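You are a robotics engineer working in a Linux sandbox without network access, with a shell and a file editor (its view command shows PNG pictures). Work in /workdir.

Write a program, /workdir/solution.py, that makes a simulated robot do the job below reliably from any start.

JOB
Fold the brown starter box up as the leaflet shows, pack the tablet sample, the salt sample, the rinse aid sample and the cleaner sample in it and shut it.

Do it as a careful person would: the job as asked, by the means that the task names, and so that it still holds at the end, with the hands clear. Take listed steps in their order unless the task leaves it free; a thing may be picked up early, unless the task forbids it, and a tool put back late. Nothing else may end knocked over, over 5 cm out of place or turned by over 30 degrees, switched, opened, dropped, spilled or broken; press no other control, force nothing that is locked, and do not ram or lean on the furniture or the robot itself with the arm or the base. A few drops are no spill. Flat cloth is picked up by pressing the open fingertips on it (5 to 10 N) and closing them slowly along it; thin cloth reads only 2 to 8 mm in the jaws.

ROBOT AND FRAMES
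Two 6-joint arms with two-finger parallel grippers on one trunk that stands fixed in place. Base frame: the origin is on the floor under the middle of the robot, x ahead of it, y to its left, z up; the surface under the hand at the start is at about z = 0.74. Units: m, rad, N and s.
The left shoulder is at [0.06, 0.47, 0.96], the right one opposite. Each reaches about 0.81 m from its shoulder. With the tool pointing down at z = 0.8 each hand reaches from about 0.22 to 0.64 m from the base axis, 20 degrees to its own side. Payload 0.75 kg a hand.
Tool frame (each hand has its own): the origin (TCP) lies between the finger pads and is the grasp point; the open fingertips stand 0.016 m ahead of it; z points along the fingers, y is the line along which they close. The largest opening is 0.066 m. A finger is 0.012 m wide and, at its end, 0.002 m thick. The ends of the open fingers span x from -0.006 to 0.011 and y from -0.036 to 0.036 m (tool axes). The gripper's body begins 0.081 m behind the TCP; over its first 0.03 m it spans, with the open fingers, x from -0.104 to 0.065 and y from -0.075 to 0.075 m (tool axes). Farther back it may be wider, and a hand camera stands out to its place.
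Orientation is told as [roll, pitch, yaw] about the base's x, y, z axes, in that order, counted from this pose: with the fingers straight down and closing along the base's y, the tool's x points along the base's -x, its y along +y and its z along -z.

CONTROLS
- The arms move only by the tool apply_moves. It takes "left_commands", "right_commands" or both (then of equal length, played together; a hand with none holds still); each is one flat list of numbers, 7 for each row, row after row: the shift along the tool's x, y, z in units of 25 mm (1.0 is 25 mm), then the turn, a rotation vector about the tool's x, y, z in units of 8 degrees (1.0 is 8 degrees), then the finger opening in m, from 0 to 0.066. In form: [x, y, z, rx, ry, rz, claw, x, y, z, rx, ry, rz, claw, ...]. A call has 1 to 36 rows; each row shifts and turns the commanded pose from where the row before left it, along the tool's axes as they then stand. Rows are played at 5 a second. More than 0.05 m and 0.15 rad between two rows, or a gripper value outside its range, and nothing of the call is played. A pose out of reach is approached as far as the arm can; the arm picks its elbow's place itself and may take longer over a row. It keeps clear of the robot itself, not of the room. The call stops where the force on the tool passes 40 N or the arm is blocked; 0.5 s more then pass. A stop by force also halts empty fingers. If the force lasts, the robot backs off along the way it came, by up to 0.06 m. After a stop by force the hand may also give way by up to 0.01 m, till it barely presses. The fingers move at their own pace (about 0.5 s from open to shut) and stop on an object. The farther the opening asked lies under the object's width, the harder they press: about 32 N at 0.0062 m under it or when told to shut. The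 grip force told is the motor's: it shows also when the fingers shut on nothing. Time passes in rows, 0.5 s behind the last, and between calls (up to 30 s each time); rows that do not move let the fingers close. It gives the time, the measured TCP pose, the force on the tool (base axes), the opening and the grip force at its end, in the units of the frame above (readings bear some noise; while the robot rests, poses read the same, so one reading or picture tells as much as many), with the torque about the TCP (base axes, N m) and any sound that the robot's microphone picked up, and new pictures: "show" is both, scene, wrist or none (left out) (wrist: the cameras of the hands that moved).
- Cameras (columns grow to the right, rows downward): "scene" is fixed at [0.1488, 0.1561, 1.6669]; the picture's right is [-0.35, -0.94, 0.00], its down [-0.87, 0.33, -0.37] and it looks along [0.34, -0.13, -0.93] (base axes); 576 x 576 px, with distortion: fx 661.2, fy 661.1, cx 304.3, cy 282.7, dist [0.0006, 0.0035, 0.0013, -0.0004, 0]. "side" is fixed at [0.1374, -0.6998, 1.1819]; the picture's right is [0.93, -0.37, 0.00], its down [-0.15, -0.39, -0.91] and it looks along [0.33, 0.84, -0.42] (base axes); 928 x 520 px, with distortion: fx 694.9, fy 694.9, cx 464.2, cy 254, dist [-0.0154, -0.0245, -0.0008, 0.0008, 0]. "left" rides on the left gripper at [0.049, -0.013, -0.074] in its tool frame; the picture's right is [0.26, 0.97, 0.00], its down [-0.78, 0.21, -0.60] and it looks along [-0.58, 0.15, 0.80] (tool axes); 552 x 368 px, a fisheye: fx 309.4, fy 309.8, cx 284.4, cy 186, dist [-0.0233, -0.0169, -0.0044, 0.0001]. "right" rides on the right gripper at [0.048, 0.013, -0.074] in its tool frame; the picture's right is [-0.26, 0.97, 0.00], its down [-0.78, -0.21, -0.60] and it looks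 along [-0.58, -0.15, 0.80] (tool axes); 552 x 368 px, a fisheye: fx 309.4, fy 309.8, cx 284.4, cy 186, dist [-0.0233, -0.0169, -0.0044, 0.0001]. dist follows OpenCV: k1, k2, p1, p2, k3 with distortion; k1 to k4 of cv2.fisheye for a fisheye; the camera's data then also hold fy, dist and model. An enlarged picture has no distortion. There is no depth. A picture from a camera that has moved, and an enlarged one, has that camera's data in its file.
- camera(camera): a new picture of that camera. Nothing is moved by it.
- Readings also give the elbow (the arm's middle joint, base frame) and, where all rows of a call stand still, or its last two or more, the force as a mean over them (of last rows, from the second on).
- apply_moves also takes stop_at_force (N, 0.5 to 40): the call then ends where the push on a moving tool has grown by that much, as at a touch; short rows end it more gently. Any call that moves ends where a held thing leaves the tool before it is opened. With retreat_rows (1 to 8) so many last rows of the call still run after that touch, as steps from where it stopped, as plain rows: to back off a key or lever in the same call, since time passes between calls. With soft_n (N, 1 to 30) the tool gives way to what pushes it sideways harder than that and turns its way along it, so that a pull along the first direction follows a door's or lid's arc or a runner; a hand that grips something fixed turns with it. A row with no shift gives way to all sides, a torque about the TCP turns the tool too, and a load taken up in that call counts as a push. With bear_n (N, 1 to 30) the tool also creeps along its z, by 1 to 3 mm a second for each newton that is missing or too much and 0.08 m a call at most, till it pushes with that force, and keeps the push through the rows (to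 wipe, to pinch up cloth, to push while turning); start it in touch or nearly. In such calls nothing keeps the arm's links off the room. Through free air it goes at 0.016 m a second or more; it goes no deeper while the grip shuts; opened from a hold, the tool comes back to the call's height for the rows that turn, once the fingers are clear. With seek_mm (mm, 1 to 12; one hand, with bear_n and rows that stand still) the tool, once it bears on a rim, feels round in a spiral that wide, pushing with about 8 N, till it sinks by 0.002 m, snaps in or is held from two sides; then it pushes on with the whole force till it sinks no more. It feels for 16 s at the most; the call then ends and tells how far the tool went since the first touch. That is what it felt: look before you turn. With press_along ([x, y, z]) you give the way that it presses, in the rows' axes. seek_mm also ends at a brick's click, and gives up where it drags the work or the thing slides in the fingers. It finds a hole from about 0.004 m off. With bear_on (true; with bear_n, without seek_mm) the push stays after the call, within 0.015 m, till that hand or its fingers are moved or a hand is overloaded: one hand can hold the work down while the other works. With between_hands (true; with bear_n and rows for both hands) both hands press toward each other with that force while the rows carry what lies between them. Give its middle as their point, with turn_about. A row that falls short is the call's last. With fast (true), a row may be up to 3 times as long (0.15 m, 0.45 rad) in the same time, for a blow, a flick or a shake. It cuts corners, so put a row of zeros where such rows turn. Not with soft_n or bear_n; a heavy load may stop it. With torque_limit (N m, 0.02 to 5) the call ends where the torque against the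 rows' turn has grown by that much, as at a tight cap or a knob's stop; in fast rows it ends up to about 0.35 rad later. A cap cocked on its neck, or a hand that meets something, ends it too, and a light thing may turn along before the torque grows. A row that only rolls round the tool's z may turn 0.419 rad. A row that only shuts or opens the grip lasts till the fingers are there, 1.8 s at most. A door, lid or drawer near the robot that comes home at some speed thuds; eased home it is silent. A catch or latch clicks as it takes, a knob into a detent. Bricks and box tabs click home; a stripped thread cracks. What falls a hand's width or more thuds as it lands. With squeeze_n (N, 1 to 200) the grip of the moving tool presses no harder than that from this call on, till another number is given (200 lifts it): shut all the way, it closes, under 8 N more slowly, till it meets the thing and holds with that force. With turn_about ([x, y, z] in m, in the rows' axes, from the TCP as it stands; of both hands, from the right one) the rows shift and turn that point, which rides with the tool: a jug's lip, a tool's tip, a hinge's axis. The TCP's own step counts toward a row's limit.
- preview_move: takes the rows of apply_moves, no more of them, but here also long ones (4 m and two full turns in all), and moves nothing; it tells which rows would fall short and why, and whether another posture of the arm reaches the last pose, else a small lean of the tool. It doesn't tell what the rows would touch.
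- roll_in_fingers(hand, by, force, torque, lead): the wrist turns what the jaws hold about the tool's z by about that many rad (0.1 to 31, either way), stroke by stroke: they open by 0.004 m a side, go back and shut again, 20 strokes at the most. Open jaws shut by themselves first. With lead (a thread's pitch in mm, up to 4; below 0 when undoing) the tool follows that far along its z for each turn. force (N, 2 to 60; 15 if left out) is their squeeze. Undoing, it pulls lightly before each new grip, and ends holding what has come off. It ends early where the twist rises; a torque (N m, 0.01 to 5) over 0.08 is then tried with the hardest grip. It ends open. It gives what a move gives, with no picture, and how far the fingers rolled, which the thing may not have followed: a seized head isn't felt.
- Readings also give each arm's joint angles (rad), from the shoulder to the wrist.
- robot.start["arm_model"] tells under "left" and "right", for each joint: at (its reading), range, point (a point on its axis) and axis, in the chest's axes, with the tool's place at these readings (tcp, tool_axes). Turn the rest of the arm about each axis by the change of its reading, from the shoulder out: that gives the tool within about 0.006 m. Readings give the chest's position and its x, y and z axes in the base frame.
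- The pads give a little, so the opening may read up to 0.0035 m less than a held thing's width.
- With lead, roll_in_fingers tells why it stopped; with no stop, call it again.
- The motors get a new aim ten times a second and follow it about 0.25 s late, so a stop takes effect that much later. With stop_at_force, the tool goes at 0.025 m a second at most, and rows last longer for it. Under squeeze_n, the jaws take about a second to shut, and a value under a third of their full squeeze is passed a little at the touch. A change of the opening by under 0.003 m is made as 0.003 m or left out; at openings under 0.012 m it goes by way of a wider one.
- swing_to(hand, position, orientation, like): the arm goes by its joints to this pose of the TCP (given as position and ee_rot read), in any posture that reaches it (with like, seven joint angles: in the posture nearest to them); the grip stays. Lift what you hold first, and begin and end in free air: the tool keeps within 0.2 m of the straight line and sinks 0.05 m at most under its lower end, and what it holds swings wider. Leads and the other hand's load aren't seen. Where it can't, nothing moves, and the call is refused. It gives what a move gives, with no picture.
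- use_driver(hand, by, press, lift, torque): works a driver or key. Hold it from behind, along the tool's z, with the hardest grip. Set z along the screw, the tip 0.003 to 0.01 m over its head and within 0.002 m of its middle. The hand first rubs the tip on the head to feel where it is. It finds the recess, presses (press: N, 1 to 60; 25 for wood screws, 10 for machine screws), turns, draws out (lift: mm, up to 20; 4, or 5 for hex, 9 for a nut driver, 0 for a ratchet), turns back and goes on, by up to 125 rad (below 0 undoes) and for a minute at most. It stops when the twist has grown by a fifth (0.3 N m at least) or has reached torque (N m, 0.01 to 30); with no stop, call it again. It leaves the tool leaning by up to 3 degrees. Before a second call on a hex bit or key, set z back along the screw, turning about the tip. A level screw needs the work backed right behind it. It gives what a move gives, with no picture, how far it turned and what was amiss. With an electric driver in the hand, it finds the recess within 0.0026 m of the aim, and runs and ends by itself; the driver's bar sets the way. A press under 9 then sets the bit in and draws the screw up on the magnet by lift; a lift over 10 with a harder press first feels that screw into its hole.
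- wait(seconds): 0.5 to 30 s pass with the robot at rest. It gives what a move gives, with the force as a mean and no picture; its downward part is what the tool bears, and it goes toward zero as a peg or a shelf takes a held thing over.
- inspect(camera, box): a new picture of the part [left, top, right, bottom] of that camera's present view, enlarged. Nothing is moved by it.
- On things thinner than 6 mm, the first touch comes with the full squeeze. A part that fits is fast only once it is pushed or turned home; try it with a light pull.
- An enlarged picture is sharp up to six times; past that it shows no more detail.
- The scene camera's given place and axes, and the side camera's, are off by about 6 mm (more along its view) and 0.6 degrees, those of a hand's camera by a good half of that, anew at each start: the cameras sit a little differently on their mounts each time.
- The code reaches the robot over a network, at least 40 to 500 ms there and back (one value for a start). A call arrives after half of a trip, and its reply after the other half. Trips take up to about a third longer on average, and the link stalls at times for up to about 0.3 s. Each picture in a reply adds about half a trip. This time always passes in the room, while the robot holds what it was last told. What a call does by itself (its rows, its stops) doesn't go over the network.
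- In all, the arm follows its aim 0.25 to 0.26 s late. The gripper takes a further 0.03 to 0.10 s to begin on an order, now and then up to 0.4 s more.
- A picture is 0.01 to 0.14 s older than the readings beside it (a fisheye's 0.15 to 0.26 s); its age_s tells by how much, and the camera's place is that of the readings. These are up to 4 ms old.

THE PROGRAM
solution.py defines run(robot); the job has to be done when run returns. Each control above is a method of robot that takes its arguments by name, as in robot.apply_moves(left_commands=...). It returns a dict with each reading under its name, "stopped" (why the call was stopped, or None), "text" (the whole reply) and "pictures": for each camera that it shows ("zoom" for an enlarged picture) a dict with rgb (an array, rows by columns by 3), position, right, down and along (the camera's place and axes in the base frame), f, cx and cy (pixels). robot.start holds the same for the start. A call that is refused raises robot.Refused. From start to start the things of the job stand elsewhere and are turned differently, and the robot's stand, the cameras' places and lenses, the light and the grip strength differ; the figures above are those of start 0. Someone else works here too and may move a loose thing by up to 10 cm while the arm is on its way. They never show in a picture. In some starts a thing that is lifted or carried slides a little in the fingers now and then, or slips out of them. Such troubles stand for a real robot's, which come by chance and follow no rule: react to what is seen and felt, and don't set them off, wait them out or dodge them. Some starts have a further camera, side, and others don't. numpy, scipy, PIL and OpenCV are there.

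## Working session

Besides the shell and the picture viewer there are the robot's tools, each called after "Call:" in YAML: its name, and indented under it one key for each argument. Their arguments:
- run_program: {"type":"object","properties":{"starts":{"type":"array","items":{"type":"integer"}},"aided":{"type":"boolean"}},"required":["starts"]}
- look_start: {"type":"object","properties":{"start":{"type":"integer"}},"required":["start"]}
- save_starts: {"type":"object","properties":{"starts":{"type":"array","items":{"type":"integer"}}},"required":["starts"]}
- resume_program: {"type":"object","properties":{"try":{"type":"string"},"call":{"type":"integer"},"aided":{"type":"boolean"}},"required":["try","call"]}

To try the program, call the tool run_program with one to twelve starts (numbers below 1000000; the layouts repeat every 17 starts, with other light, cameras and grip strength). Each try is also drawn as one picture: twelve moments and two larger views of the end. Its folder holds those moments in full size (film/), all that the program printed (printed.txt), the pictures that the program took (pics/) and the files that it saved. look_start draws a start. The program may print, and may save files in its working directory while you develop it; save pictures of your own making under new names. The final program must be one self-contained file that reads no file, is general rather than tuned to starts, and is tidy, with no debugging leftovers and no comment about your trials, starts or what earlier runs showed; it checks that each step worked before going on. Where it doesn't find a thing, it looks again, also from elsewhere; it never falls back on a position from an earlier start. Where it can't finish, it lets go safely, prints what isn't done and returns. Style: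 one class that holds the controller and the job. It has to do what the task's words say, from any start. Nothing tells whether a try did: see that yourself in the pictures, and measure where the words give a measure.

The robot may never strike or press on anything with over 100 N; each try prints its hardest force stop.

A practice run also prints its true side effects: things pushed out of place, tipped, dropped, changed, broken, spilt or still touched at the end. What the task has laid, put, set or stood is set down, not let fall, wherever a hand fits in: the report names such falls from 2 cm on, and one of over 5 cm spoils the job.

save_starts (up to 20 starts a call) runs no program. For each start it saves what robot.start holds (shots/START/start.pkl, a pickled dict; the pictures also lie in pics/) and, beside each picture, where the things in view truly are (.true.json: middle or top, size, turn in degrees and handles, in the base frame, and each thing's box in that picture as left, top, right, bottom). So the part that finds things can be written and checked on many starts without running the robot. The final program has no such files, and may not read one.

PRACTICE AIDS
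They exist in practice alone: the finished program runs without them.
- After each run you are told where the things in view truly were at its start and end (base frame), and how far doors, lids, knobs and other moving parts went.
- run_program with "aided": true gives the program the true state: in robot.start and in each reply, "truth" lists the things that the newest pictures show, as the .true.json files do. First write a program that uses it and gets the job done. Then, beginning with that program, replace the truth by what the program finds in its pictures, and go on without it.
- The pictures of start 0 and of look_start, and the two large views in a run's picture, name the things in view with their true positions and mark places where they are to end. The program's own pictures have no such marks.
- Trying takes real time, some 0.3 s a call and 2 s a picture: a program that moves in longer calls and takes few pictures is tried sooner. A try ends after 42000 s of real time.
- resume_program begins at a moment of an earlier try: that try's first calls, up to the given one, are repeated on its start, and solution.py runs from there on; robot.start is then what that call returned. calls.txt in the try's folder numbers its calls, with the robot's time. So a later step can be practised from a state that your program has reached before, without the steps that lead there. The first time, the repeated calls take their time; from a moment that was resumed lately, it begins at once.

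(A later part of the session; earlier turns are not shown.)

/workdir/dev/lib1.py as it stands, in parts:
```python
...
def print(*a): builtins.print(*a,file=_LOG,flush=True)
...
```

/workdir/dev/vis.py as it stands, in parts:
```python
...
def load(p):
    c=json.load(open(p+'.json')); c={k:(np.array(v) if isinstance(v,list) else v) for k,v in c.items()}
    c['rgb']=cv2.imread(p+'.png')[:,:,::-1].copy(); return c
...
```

```bash
cd /workdir; cat dev/devlib.py dev/mk.py dev/last.sh dev/off.py; cat exp/lib_s.py exp/lib_t.py exp/e10.py exp/e12.py
```

```text
import pickle, builtins, time
np.set_printoptions(precision=2,suppress=True,linewidth=200)
_LOG=open('log.txt','w') if not globals().get('OFFLINE') else None
def log(*a): builtins.print(*a,file=_LOG,flush=True)
TN={'front wall':'front','wall top':'top','inner wall':'inner','back wall':'back','lid':'lid','lid flap':'flap'}
for _s,_m in(('right','+'),('left','-')): TN.update({_s+' side':'side'+_m,_s+' front ear':'ear'+_m,_s+' back ear':'rear'+_m,_s+' lid wing':'wing'+_m})
class Spy:
    def __init__(s,r,n=0): s.r=r; s.n=n; s.start=r.start; s.Refused=r.Refused; s.T={}; s.fresh={}; s.note(r.start)
    def note(s,r):
        t=r.get('truth') or []
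        if isinstance(t,dict): t=t['things']
        s.fresh={}
        for x in t:
            n=x['name'].replace('brown starter box ',''); s.fresh[TN.get(n,n.replace('brown starter ',''))]=x
        s.T.update(s.fresh)
    def __getattr__(s,k):
        def f(**a):
            r=getattr(s.r,k)(**a); s.n+=1
            if r.get('pictures'): s.note(r)
            if r.get('stopped'): log('   STOP call',s.n,r['stopped'][:150])
            for l in r.get('text','').split('\n'):
                if any(w in l for w in('sound','heard','click','short','microphone')): log('   TEXT call',s.n,l[:200])
            return r
        return f
KEEP=('estimate','sent','aim','heading','trim','push','width','mount','scene_camera')
class Dev(StarterBoxJob):
    def __init__(s,robot,state=None):
        s.shots=0; s.views=[]
        if state is None: super().__init__(Spy(robot))
        else:
            st=pickle.loads(state); s.__dict__.update(st); s.robot=Spy(robot,st['_n']); s.edges=s.cut_edges()
            s.scene_camera['rgb']=np.zeros((576,576,3),np.uint8)
    def checkpoint(s,name):
        st={k:v for k,v in s.__dict__.items() if k not in('robot','edges','views','shots')}; st['_n']=s.robot.n
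        st['scene_camera']={k:v for k,v in s.scene_camera.items() if k!='rgb'}; st['reply']={k:v for k,v in s.reply.items() if k not in('pictures','arm_model','truth')}
        open(f'ck_{name}.pkl','wb').write(pickle.dumps(st)); log('CHECKPOINT',name,'call',s.robot.n,'t',s.reply['time'])
    def as_view(s,camera,picture):
        v=super().as_view(camera,picture); s.views.append(dict({k:x for k,x in v.items() if k not in('brown','light')},T=dict(s.robot.T),fresh=list(s.robot.fresh),est=s.estimate.copy(),n=s.robot.n)); return v
    def dump(s): pickle.dump(dict(views=s.views,mount=s.mount,scene_camera=s.scene_camera,estimate=s.estimate),open('views.pkl','wb'))
    def rep(s,h,f=0,tag=''):
        q=s.joints(h); p=s.in_box(s.tip(h,f)); a=s.in_box(s.tip(h,f,s.aim[h],s.width[h]))
        log('t%.0f c%d'%(s.reply['time'],s.robot.n),tag,h,'aim',a.round(1),'tip',p.round(1),'dq',np.degrees(q-s.aim[h]).round(1),'F',s.reply[h+'_contact_force'],'w',s.reply[h+'_width'])
    def truth(s,P=None,size=0.36,tag=''):
        v=s.look('scene',s.on_box(0,0,0) if P is None else P,size); t=s.robot.fresh
        log('   TRUE',tag,{k:x['now'] for k,x in t.items() if 'now' in x and abs(x['now'])>0.5},[t['box'][k] for k in('centre','yaw','tilt')] if 'box' in t else ''); return v
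    def adopt(s):
        T=s.robot.T; b=T['box']; yaw=b['yaw']*DEG
        s.estimate[SLOTS['box']]=[*b['centre'][:2],yaw]
        for k in FOLDS:
            if k in T: s.estimate[SLOTS[k]]=T[k]['now']*DEG
    def side(s,P,size):
        c=s.sidecam; d=np.array(P)-c['position']; z=d@c['along']
        u=c['cx']+c['f']*(d@c['right'])/z; v=c['cy']+c['f']*(d@c['down'])/z
        H,W=520,928; hh=size/2*c['f']/z; hw=hh*W/H
        u=np.clip(u,hw,W-hw); v=np.clip(v,hh,H-hh)
        return s.robot.inspect(camera='side',box=[int(u-hw),int(v-hh),int(u+hw),int(v+hh)])
    def overlay(s,view,matches=(),scale=1,arms=False,wire=False):
        im=cv2.resize(np.ascontiguousarray(view['rgb'][:,:,::-1]),None,fx=scale,fy=scale,interpolation=cv2.INTER_CUBIC)
        px=lambda q:(int((q[0]+.5)*scale),int((q[1]+.5)*scale))
        if arms:
            m=cv2.resize(s.hidden_by_arms(view),None,fx=scale,fy=scale)>0.5; cs,_=cv2.findContours(m.astype(np.uint8),cv2.RETR_LIST,cv2.CHAIN_APPROX_NONE); cv2.drawContours(im,cs,-1,(255,255,0),1)
        if wire:
            for n,(sh,ax) in s.panel_frames().items():
                c=np.array(PANELS[n][3],float); c=np.vstack([np.linspace(a,b,6) for a,b in zip(c,np.roll(c,-1,0))]); P=sh+np.c_[c,c[:,0]*0]*MM@ax.T
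                cv2.polylines(im,[np.array([px(q) for q in s.project(view,P)])],True,(255,255,255),1)
        for m in matches:
            if m['view'] is view:
                for q,g,f in zip(m['targets'],m['good'],m['found']): cv2.circle(im,px(q),1,(0,255,0) if g else (0,0,255) if f else (255,0,0),-1)
        return im
def devrun(robot,cls,state=None):
    d=cls(robot,state)
    if state is None and 'side' in robot.start['pictures']: d.sidecam={k:v for k,v in robot.start['pictures']['side'].items() if k!='rgb'}
    try: d.main()
    except Exception:
        import traceback; log(traceback.format_exc()); builtins.print('EXC')
    finally: d.dump()
def pinch_axes(inward,tilt,lean,flip):
    """closing line along inward; fingers point inward by tilt, and along the hinge by lean"""
    n=unit(inward); down=np.array([0,0,-1.0]); t=tilt*DEG
    z=down*np.cos(t)+n*np.sin(t); y=(n*np.cos(t)-down*np.sin(t))*flip
    return np.stack([np.cross(y,z),y,z],1)@about_y(-lean*DEG)
def hull_gap(A,B):
    """distance between two convex hulls (Frank-Wolfe lower bound, 0 or less if they overlap)"""
    x=A.mean(0)-B.mean(0); best=-1
    for _ in range(40):
        n=np.linalg.norm(x)
        if n<1e-5: return 0.0
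        w=A[np.argmin(A@x)]-B[np.argmax(B@x)]; best=max(best,w@x/n)
        if n-best<5e-4: break
        e=w-x; x=x+e*np.clip(-x@e/(e@e),0,1)
    return max(best,0.0)
def parts_gap(PA,PB,cap=0.08):
    best=(cap,-1,-1)
    for i,A in enumerate(PA):
        ca=A.mean(0); ra=np.linalg.norm(A-ca,axis=1).max()
        for j,B in enumerate(PB):
            cb=B.mean(0)
            if np.linalg.norm(ca-cb)-ra-np.linalg.norm(B-cb,axis=1).max()<best[0]: best=min(best,(hull_gap(A,B),i,j))
    return best
"""mk.py exp.py [run_dir checkpoint]: builds solution.py for a practice run"""
import sys,glob,pickle,base64,zlib
src=''.join(open(f).read() for f in sorted(glob.glob('src/[1-8]*.py')))+open('dev/devlib.py').read()+''.join(open(f).read() for f in sorted(glob.glob('exp/lib_*.py')))+open(sys.argv[1]).read()
st='None'
if len(sys.argv)>2:
    d=glob.glob(f'runs/{sys.argv[2]}*')[0]; b=open(f'{d}/ck_{sys.argv[3]}.pkl','rb').read(); st=f'__import__("base64").b64decode({base64.b64encode(b)!r})'
    print('resume',d,'call',pickle.loads(b)['_n'])
src+=f'\ndef run(robot): devrun(robot,Exp,{st})\n'
compile(src,'s','exec'); open('solution.py','w').write(src)
#!/bin/bash
cd /workdir; d=$(ls -d runs/* | tail -1); echo $d; cut -c1-${1:-220} $d/log.txt
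import glob,pickle,sys
OFFLINE=True
exec(''.join(open(f).read() for f in sorted(glob.glob('/workdir/src/[1-8]*.py')))+open('/workdir/dev/devlib.py').read())
class FakeRobot:
    Refused=Exception
    def __init__(s,start): s.start=start
def fresh(start): return Dev(FakeRobot(pickle.load(open(f'/workdir/shots/{start}/start.pkl','rb'))))
def loadrun(run):
    d=glob.glob(f'/workdir/runs/{run}*')[0]; D=pickle.load(open(d+'/views.pkl','rb')); j=fresh(0); j.mount=D['mount']; j.scene_camera=D['scene_camera']; j.estimate=D['estimate']; V=[]
    for v in D['views']:
        w=StarterBoxJob.as_view(j,v['camera'],v); w.update(v); V.append(w)
    return j,V
def grid(ims,cols,out='/workdir/view/a.png',scale=1):
    h=max(i.shape[0] for i in ims); w=max(i.shape[1] for i in ims); M=np.zeros((-(-len(ims)//cols)*h,cols*w,3),np.uint8)
    for k,i in enumerate(ims): M[k//cols*h:k//cols*h+i.shape[0],k%cols*w:k%cols*w+i.shape[1]]=i
    cv2.imwrite(out,cv2.resize(M,None,fx=scale,fy=scale,interpolation=cv2.INTER_AREA))
class Base2(Base):
    def radial(s,h,p,tilt,roll=0,dh=0):
        d=p-SHOULDER[h]; return attitude(np.degrees(np.arctan2(d[1],d[0]))+dh,tilt,roll)
    def gap(s,h,q,w):
        o=OTHER[h]; return parts_gap(s.arm_parts(h,q,w),s.arm_parts(o,s.aim[o],s.width[o]))
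    def hold(s,h,p,tool,P=6,w=0.0):
        s.set_width(h,w); s.swing(h,s.posture(h,p+UP*.07,tool)); s.glide(h,p+UP*.008); s.settle(h)
        s.play({h:s.line_track(h,[(p+UP*.002,tool,w,(0,0,0)),(p,tool,w,-UP*P)],0.003)}); s.rep(h,0,'hold')
    def unhold(s,h,up=0.07):
        p=s.tip(h,0,s.aim[h]); t=s.chain(h,s.aim[h])[1]
        s.play({h:s.line_track(h,[(p+UP*.002,t,s.width[h],(0,0,0))],0.002)+s.line_track(h,[(p+UP*up,t,s.width[h],(0,0,0))],0.015,start=(s.posture(h,p+UP*.002,t),s.width[h],np.zeros(3)))})
    def path(s,h,pts,tool=None,w=None,step=0.006,finger=0,push=(0,0,0),**o):
        tool=s.chain(h,s.aim[h])[1] if tool is None else tool; w=s.width[h] if w is None else w
        tr=s.line_track(h,[(s.on_box(*p),tool,w,push) for p in pts],step,finger)
        g=min(s.gap(h,q,w) for q,_,_ in tr[::3]+tr[-1:])
        if g[0]<0.01: log('   GAP',g)
        return s.play({h:tr},**o)
    def vec(s,*v): return about_z(s.yaw())@np.array(v,float)
    def drag(s,goal,spots,P=2.5):
        start=s.estimate[SLOTS['box']].copy(); goal=np.array(goal,float); goal[2]=start[2]+wrap(goal[2]-start[2]); tools={}
        for h,p in spots.items():
            tools[h]=s.radial(h,s.on_box(*p,3),15); s.hold(h,s.on_box(*p,3.5),tools[h],P)
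        at=lambda pose,p: np.array([pose[0],pose[1],TABLE])+about_z(pose[2])@np.array([*p,3.5])*MM
        off={h:(s.tip(h)-at(start,p))*[1,1,0] for h,p in spots.items()}
        n=2+int(max(np.linalg.norm(at(goal,p)-at(start,p)) for p in spots.values())/0.004)
        s.play({h:[(s.posture(h,at(start+(goal-start)*a,p)+off[h],tools[h]),0.0,-UP*P) for a in np.linspace(0,1,n)[1:]] for h,p in spots.items()})
        for k in range(3):
            miss={h:(at(goal,p)+off[h]-s.tip(h))*[1,1,0] for h,p in spots.items()}; log('drag miss',{h:(m/MM).round(1) for h,m in miss.items()},[s.reply[h+'_contact_force'] for h in spots])
            if max(np.linalg.norm(m) for m in miss.values())<0.003: break
            s.play({h:s.line_track(h,[(s.tip(h,0,s.aim[h])+miss[h],tools[h],0.0,-UP*P)],0.003) for h in spots})
        s.play({h:s.line_track(h,[(s.tip(h),tools[h],0.0,-UP*P)],0.004) for h in spots})
        for h in spots: s.unhold(h)
        s.estimate[SLOTS['box']]=goal
    def crack(s,h,H,n,L,lean=0,N=7.0,P=8.0,top=34,strokes=2):
        d=0.066-L-0.005
        flip=min((1,-1),key=lambda f:abs(s.posture(h,H,pinch_axes(n,-15,0,f))[5])); f=flip
        if pinch_axes(n,0,lean,flip)[:,2]@(H-SHOULDER[h])<pinch_axes(n,0,-lean,flip)[:,2]@(H-SHOULDER[h]): lean=-lean
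        ax=lambda phi: pinch_axes(n,-phi,lean,flip)
        corner=max(abs(ax(0)[2]@np.array([4.8,0,.4])),0)*MM
        I=H+n*d+UP*(0.0015+corner)
        Q=lambda p,phi,w: s.posture(h,p,ax(phi),f,w)
        log('crack',h,np.degrees(Q(I,-3,OPEN)).round(0),np.degrees(Q(I,top,.05)).round(0),'corner',corner)
        W=lambda: s.reply[h+'_width']
        s.set_width(h,OPEN); s.swing(h,Q(I+UP*.07,-5,OPEN)); s.glide(h,I+UP*.009,ax(-5),finger=f); s.settle(h)
        w=L+d-0.001
        s.play({h:[(Q(I+UP*z,-5,OPEN),OPEN,-UP*p) for z,p in((.005,0),(.003,1),(.0025,2))]+[(Q(I+UP*.0025,-5,w+k),w,-UP*2) for k in(.002,0)]},squeeze_n=N)
        floor=s.tip(h,-f)[2]; s.rep(h,-f,'floor')
        phi=-3.0
        s.play({h:[(Q(I,p,w),w,-UP*k) for p,k in((-4,3),(-3.4,6),(phi,P))]})
        for k in range(4):
            s.rep(h,f,'press%.1f'%phi); s.rep(h,-f,'outer')
            high=s.tip(h,-f)[2]-floor; slope=s.tip(h,f)[2]-s.tip(h,-f)[2]
            if high>0.0003: phi-=high/w/DEG+.2
            elif slope>0.0038: phi+=(slope-.003)/w/DEG
            else: break
            s.play({h:[(Q(I,phi,w),w,-UP*P)]})
        def go(p,w,cmd,rows):
            nonlocal phi
            w0=W(); s.play({h:[(Q(I,phi+(p-phi)*a,w0+(w-w0)*a),cmd,-UP*P) for a in np.linspace(0,1,rows+1)[1:]]}); phi=p
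            s.rep(h,f,'phi%d cmd%.0f g%.0f'%(p,cmd*1e3,s.reply[h+'_grip_force']))
        for stroke in range(strokes):
            w=W(); go(phi,w-.002,w-.008,2)
            while s.reply[h+'_grip_force']<N*.5 and W()>d+.012: go(phi,W()-.004,W()-.008,2)
            for p in np.linspace(phi,top,4)[1:]: go(p,W()-.003,max(W()-.012,d+.003),5)
            s.truth(H,0.25)
            w=min(W()+.016,OPEN); go(phi-10,w,w,4); go(0,OPEN,OPEN,7)
        s.play({h:[(Q(I+UP*z,0,OPEN),OPEN,-UP*p) for z,p in((0,P/2),(.001,0),(.003,0))]})
        s.truth(H,0.25)
        return ax,f
    def sweep(s,h,H,n,L,ax,f,top,dwell,r=None):
        r=r or L-.012
        arc=lambda a:H+(-n*np.cos(a*DEG)+UP*np.sin(a*DEG))*r
        Z=(0,0,0); t=ax(0)
        pts=[H-n*(L*.85)+UP*.006,H-n*(L*.45)+UP*(r*.65),arc(90)]+[arc(a) for a in np.arange(100,top+1,10)]
        s.play({h:s.line_track(h,[(p,t,OPEN,Z) for p in pts],0.005,-f)}); s.rep(h,-f,'top')
        for k in range(2):
            miss=(arc(top)-s.tip(h,-f))*[1,1,0]; miss=n*(miss@n)
            if np.linalg.norm(miss)>.002: s.glide(h,s.tip(h,-f,s.aim[h],OPEN)+miss,finger=-f,step=.004); s.rep(h,-f,'more')
        s.truth(H,.25); s.robot.wait(seconds=dwell); s.truth(H,.25)
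        s.play({h:s.line_track(h,[(p,t,OPEN,Z) for p in (arc(min(top,130)),arc(90),arc(45),arc(45)+UP*.05)],0.008,-f)})
        s.truth(H,.25)
    def angle(s,name,P=None):
        if P is None:
            sh,ax=s.panel_frames()[name]; P=sh+ax@np.r_[np.mean(PANELS[name][3],0),0]*MM
        s.look('scene',P,.2); s.adopt() if 'box' in s.robot.fresh else None
        if name in s.robot.fresh: s.estimate[SLOTS[name]]=s.robot.T[name]['now']*DEG; return s.robot.T[name]['now']
        return float('nan')
    def flick(s,h,name,Hb,nb,L,lean=8,N=7,P=9,top=32,rows=4,phi0=-2.6,slack=.007):
        H=s.on_box(*Hb,1.5); n=s.vec(*nb,0); d=min(0.066-L-slack,.017)
        flip=min((1,-1),key=lambda f:abs(s.posture(h,H,pinch_axes(n,-15,0,f))[5])); f=flip
        sg=1 if pinch_axes(n,0,10,flip)[:,2]@(H-SHOULDER[h])>pinch_axes(n,0,-10,flip)[:,2]@(H-SHOULDER[h]) else -1
        ax=lambda phi: pinch_axes(n,-phi,lean*sg,flip)
        I=H+n*d+UP*(.0015+abs(ax(0)[2]@np.array([4.8,0,.4]))*MM)
        Q=lambda p,phi,w: s.posture(h,p,ax(phi),f,w)
        if np.linalg.norm(s.tip(h)-I)>.08: s.set_width(h,OPEN); s.swing(h,Q(I+UP*.07,-5,OPEN))
        s.glide(h,I+UP*.010,ax(-5),OPEN,finger=f); s.settle(h); w=L+d-.003
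        s.play({h:[(Q(I+UP*z,-5,OPEN),OPEN,-UP*k) for z,k in((.006,0),(.004,.5),(.0027,1.5))]+[(Q(I+UP*.0025,-5,k),k,-UP*1.5) for k in np.linspace(OPEN,w,4)[1:]]},squeeze_n=N)
        a0=s.in_box(s.tip(h,-f)).round(1)
        s.play({h:[(Q(I+UP*z,p,w),w,-UP*k) for z,p,k in((.001,-4,3),(0,-3.2,6),(0,phi0,P))]})
        a1=s.in_box(s.tip(h,-f)).round(1); w=s.reply[h+'_width']
        s.play({h:[(Q(I,phi0,w-.001*k),w-.010,-UP*P) for k in (1,1.5,2,2)]}); a=(s.in_box(s.tip(h,f)).round(1),s.in_box(s.tip(h,-f)).round(1),s.reply[h+'_width'],s.reply[h+'_grip_force'])
        w=s.reply[h+'_width']
        s.play({h:[(Q(I,phi0+(top-phi0)*k,w-.004*k),w-.014,-UP*P) for k in np.linspace(0,1,rows+1)[1:]]})
        b=(s.in_box(s.tip(h,f)).round(1),s.reply[h+'_width'],s.reply[h+'_grip_force'],'F%.0f'%np.linalg.norm(s.reply[h+'_contact_force'])); w=s.reply[h+'_width']
        s.play({h:[(Q(I+UP*z,p,g),g,-UP*k) for z,p,k,g in((0,top,P*.6,min(w+.005,OPEN)),(0,top*.8,P*.3,min(w+.01,OPEN)),(.001,top*.6,0,OPEN),(.003,top*.4,0,OPEN),(.006,top*.2,0,OPEN),(.012,0,0,OPEN),(.03,0,0,OPEN))]})
        r=s.angle(name); log(name,h,a0,a1,'|',*a,'|',*b,'=>',r); s.look('scene',s.on_box(0,0,0),.3); s.adopt()
        return r
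Z3=np.zeros(3)
class Base3(Base2):
    def ease(s,qs):
        qs=np.degrees(np.array(qs))
        lo=np.array([-110,-60,42,-100,22,-150]); hi=np.array([110,60,150,100,112,150])
        return (np.maximum(lo-qs,0)+np.maximum(qs-hi,0)).max(0).sum()
    def straddle(s,h,n,stops,slant=0.0):
        """stops: (point, phi, width, finger(+1 inner,-1 outer)); picks flip and lean"""
        best=None
        for flip in (1,-1):
            for lean in range(-40,41,2):
                qs=[s.posture(h,p,pinch_axes(n,-phi,lean,flip),flip*k,w) for p,phi,w,k in stops]
                c=s.ease(qs)+.15*abs(lean+5)+.02*np.abs(np.degrees(np.array(qs)[:,5])).max()
                if best is None or c<best[0]: best=(c,flip,lean,s.ease(qs))
        _,flip,lean,e=best; log('straddle',h,'flip',flip,'lean',lean,'ease %.0f'%e)
        return (lambda phi: pinch_axes(n,-phi,lean,flip)),flip
    def run(s,h,stops,f=0,step=.005,**o):
        tr=s.line_track(h,stops,step,f)
        g=min(s.gap(h,q,w) for q,w,_ in tr[::4]+tr[-1:])
        if g[0]<0.01: log('   GAP',g)
        return s.play({h:tr},**o)
    def enter(s,h,p,tool,w,f=0,up=.07):
        s.set_width(h,w); s.swing(h,s.posture(h,p+UP*up,tool,f,w)); s.run(h,[(p,tool,w,Z3)],f,.012)
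    def holdat(s,h,x,y,P=5,tilt=15,roll=0):
        p=s.on_box(x,y,3); s.hold(h,p,s.radial(h,p,tilt,roll),P)
    def overfold(s,h,name,Hb,nb,L,top,dwell):
        H=s.on_box(*Hb,1.5); n=s.vec(*nb,0); r=L-.011; a0=np.degrees(s.estimate[SLOTS[name]][0])
        arc=lambda a,r:H+(-n*np.cos(a*DEG)+UP*np.sin(a*DEG))*r
        low=max(arc(a0,L)[2]-.012,TABLE+.003); p0=arc(a0,L)-n*.008; p0[2]=low
        drop=arc(a0,L)[2]-low
        plan=[(p0,-15,Z3)]+[(arc(a,L)+n*.008-UP*drop,-15+15*min(1,(a-a0)/(90-a0)),n*1.5) for a in np.linspace(a0,80,6)]+[(arc(a,r)+UP*.002*(a>140),0,n*1.5*(a<140)) for a in np.linspace(100,top,6)]
        ax,f=s.straddle(h,n,[(p,phi,OPEN,-1) for p,phi,_ in plan])
        s.enter(h,p0,ax(-15),OPEN,-f); s.settle(h)
        for part in (plan[1:3],plan[3:7],plan[7:]):
            s.run(h,[(p,ax(phi),OPEN,F) for p,phi,F in part],-f,.004); s.rep(h,-f,'sweep %s'%s.angle(name,H))
        s.robot.wait(seconds=dwell); log('held',s.angle(name,H))
        s.run(h,[(p,ax(0),OPEN,Z3) for p in (arc(min(top,135),r),arc(90,r),arc(50,r),arc(50,r)+UP*.05)],-f,.008)
        log('rest',name,s.angle(name,H))
    def ear(s,h,name,top=120,dwell=5):
        sg=1 if name[-1]=='+' else -1; e=-1 if name.startswith('ear') else 1
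        sh,A=s.panel_frames()['side'+name[-1]]; a0=np.degrees(s.estimate[SLOTS[name]][0])
        pt=lambda a,r=30,u=30: sh+A@np.array([sg*(91.5+u),e*(68+r*np.cos(a*DEG)),r*np.sin(a*DEG)])*MM
        pts=[pt(a0-40,42)]+[pt(a) for a in np.linspace(a0-10,top,7)]
        best=None
        for tilt in range(0,41,5):
            for roll in (0,):
                tool=s.radial(h,pts[3],tilt,roll); c=s.ease([s.posture(h,p,tool) for p in pts])+.1*tilt
                if best is None or c<best[0]: best=(c,tilt,tool)
        tool=best[2]; s.enter(h,pts[0],tool,0.0)
        s.run(h,[(p,tool,0.0,Z3) for p in pts[1:]],0,.005); s.rep(h,0,'%s tilt %d at %s'%(name,best[1],s.angle(name,pts[3])))
        s.robot.wait(seconds=dwell)
        s.run(h,[(p,tool,0.0,Z3) for p in (pt(top-30),pt(top-60),pt(top-60)+UP*.06)],0,.01)
        log('rest',name,s.angle(name,pts[3]),s.robot.T['side'+name[-1]]['now'])
    def park(s,h): s.swing(h,s.parked(h))
    def survey(s,z=130,ys=(-70,130)):
        for h,y in zip(HANDS,ys):
            p=s.on_box(0,y,z); s.swing(h,s.posture(h,p,s.radial(h,p,30)))
        for c in('left','right','scene'): s.look(c)
        s.adopt(); log('STATE',{k:s.robot.T[k]['now'] for k in FOLDS if k in s.robot.T},s.robot.T['box']['centre'],s.robot.T['box']['yaw'])
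class Exp(Base2):
    def trial(s,h,name,Hb,nb,L,slant,N,d,P2,P=9,phi0=-3.3,other=False):
        H=s.on_box(*Hb,1.5); n=s.vec(*nb,0)
        flip=min((1,-1),key=lambda f:abs(s.posture(h,H,pinch_axes(n,-15,0,f))[5]))*(-1 if other else 1); f=flip
        sl=lambda l: np.degrees(np.arcsin(pinch_axes(n,0,l,flip)[2]@unit([4.8,0,.4])))
        lean=min(np.arange(-30,30,.5),key=lambda l:abs(sl(l)-slant))
        ax=lambda phi: pinch_axes(n,-phi,lean,flip)
        I=H+n*d+UP*(.0015+abs(ax(0)[2]@np.array([4.8,0,.4]))*MM)
        Q=lambda p,phi,w: s.posture(h,p,ax(phi),f,w)
        if np.linalg.norm(s.tip(h)-I)>.08: s.set_width(h,OPEN); s.swing(h,Q(I+UP*.07,-5,OPEN))
        s.glide(h,I+UP*.010,ax(-5),OPEN,finger=f); s.settle(h); w=L+d-.002
        s.play({h:[(Q(I+UP*z,-5,OPEN),OPEN,-UP*k) for z,k in((.006,0),(.004,.5),(.0027,1.5))]+[(Q(I+UP*.0025,-5,k),k,-UP*1.5) for k in np.linspace(OPEN,w,4)[1:]]
              +[(Q(I+UP*z,p,w),w,-UP*k) for z,p,k in((.001,-4,3),(0,-3.5,6),(0,phi0,P))]},squeeze_n=N)
        w=s.reply[h+'_width']
        s.play({h:[(Q(I,phi0,w-.001*k),w-.012,-UP*P) for k in (1,1.5,2,2)]}); out=[s.in_box(s.tip(h,f)).round(1),s.in_box(s.tip(h,-f)).round(1)]
        wg=lambda:'%.1f/%.0f'%(s.reply[h+'_width']*1e3,s.reply[h+'_grip_force']); out.append(wg()); phi=phi0; ok=True
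        for p in (0,6,12,18,24,30):
            w=s.reply[h+'_width']
            s.play({h:[(Q(I,a,w),w-.010,-UP*np.interp(a,(phi0,0),(P,P2))) for a in np.linspace(phi,p,5)[1:]]}); out.append('%d:'%p+wg()+'/F%.0f,%.0f'%(s.reply[h+'_contact_force'][2],np.linalg.norm(s.reply[h+'_contact_force']))); phi=p
            if s.reply[h+'_width']<w-.004 and s.reply[h+'_grip_force']<1.5: ok=False; break
        s.play({h:[(Q(I+UP*z,p,g),g,-UP*k) for z,p,k,g in((0,phi,P,w-.01),(0,phi,P*.6,min(w+.005,OPEN)),(0,phi*.8,P*.3,min(w+.01,OPEN)),(.001,phi*.6,0,OPEN),(.003,phi*.4,0,OPEN),(.006,phi*.2,0,OPEN),(.012,0,0,OPEN))]})
        r=s.angle(name); log(name,'slant',slant,'lean',lean,'N',N,'d',d,*out,'=>',r)
        s.look('scene',s.on_box(0,0,0),.3); s.adopt(); return r>2.5
    def main(s):
        for slant,N,d,P2 in((-12,9,.017,16),(-12,9,.017,20),(0,9,.017,16)):
            if s.trial('right','wing-',(-87,200),(1,0),.0375,slant,N,d,P2): break
        s.glide('right',s.tip('right')+UP*.05); s.swing('right',s.parked('right'))
        s.drag((0.34,0.0,np.pi),{'left':(0,-30),'right':(0,170)})
        for h in HANDS: s.swing(h,s.parked(h))
        s.truth(); s.adopt()
        for slant,N,d,P2 in((-12,9,.015,15),(-12,9,.015,19),(-5,9,.015,15)):
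            if s.trial('left','side-',(-91.5,-50),(1,0),.045,slant,N,d,P2): break
        s.glide('left',s.tip('left')+UP*.05); s.swing('left',s.parked('left')); s.truth(); s.checkpoint('far')
import re
class Exp(Base3):
    def main(s):
        out=[]
        for h in HANDS: s.park(h)
        for h in HANDS:
          for y in (0.3,0.2,0.1,0.0,-0.1):
            for z in (0.742,0.80,0.90):
              for tilt,roll in((0,0),(0,90),(25,0)):
                if h=='right' and (y not in(0.2,0.0) or z>.75): continue
                p=np.array([0.33,y*SIDE[h],z]); tool=attitude(-SIDE[h]*90,tilt,roll*SIDE[h]*-1)
                tcp=p-tool@FINGERTIP; a,A=s.sent[h]
                rows=[*(A.T@(tcp+[0,0,.05]-a)/.025),*(turn_vector(A.T@tool)/(8*DEG)),OPEN, *(tool.T@[0,0,-.05]/.025),0,0,0,OPEN]
                for k in range(1): rows+=[*(tool.T@[-.2,0,0]/.025),0,0,0,OPEN]
                r=s.robot.r.preview_move(**{h+'_commands':[float(v) for v in rows]})
                t=r['text']; out.append((h,y,z,tilt,roll,t))
        pickle.dump(out,open('prev.pkl','wb'))
        for o in out[:3]: log(o)
```

```bash
cd /workdir; cat exp/lib_r.py | head -5; python3 -c "
import pickle,re
o=pickle.load(open('runs/029_start3/prev.pkl','rb'))
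print(o[0][5])
for h,y,z,t,r,x in o:
    m=re.findall(r'[Rr]ow (\d)[^\n]*?short by ([0-9.]+)[^\n]*',x)
    print(h,y,z,t,r,m, 'body' in x)
"
```

```text
UP=np.array([0,0,1.0])
class Base(Dev):
    def ratchet(s,h,H,n,L,target,lean=0,N=7.0,P=8.0,swingphi=36,look=True):
        d=0.066-L-0.005; best=None
        for flip in (1,-1):
left hand would fall short: row 3 (row 3: the arm would meet the robot's body; short by 0.124 m and 0.0 rad; no clear posture reaches the last pose from here)
left 0.3 0.742 0 0 [('3', '0.124')] True
left 0.3 0.742 0 90 [('3', '0.106')] True
left 0.3 0.742 25 0 [('3', '0.124')] True
left 0.3 0.8 0 0 [('3', '0.098')] True
left 0.3 0.8 0 90 [('3', '0.061')] True
left 0.3 0.8 25 0 [('3', '0.102')] True
left 0.3 0.9 0 0 [] False
left 0.3 0.9 0 90 [] False
left 0.3 0.9 25 0 [] False
left 0.2 0.742 0 0 [('3', '0.124')] True
left 0.2 0.742 0 90 [('3', '0.106')] True
left 0.2 0.742 25 0 [('3', '0.124')] True
left 0.2 0.8 0 0 [('3', '0.098')] True
left 0.2 0.8 0 90 [('3', '0.061')] True
left 0.2 0.8 25 0 [('3', '0.103')] True
left 0.2 0.9 0 0 [] False
left 0.2 0.9 0 90 [] False
left 0.2 0.9 25 0 [] False
left 0.1 0.742 0 0 [('3', '0.124')] True
left 0.1 0.742 0 90 [('3', '0.106')] True
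left 0.1 0.742 25 0 [('3', '0.124')] True
left 0.1 0.8 0 0 [('3', '0.098')] True
left 0.1 0.8 0 90 [('3', '0.061')] True
left 0.1 0.8 25 0 [('3', '0.103')] True
left 0.1 0.9 0 0 [] False
left 0.1 0.9 0 90 [] False
left 0.1 0.9 25 0 [] False
left 0.0 0.742 0 0 [('3', '0.124')] True
left 0.0 0.742 0 90 [('3', '0.105')] True
left 0.0 0.742 25 0 [('3', '0.124')] True
left 0.0 0.8 0 0 [('3', '0.097')] True
left 0.0 0.8 0 90 [('3', '0.061')] True
left 0.0 0.8 25 0 [('3', '0.102')] True
left 0.0 0.9 0 0 [] False
left 0.0 0.9 0 90 [] False
left 0.0 0.9 25 0 [] False
left -0.1 0.742 0 0 [('1', '0.034')] False
left -0.1 0.742 0 90 [('1', '0.033')] False
left -0.1 0.742 25 0 [('3', '0.124')] True
left -0.1 0.8 0 0 [('1', '0.042')] False
left -0.1 0.8 0 90 [('1', '0.041')] False
left -0.1 0.8 25 0 [('3', '0.102')] True
left -0.1 0.9 0 0 [('1', '0.066')] False
left -0.1 0.9 0 90 [('1', '0.066')] False
left -0.1 0.9 25 0 [] False
right 0.2 0.742 0 0 [('3', '0.124')] True
right 0.2 0.742 0 90 [('3', '0.106')] True
right 0.2 0.742 25 0 [('3', '0.124')] True
right 0.0 0.742 0 0 [('3', '0.124')] True
right 0.0 0.742 0 90 [('3', '0.105')] True
right 0.0 0.742 25 0 [('3', '0.124')] True
```

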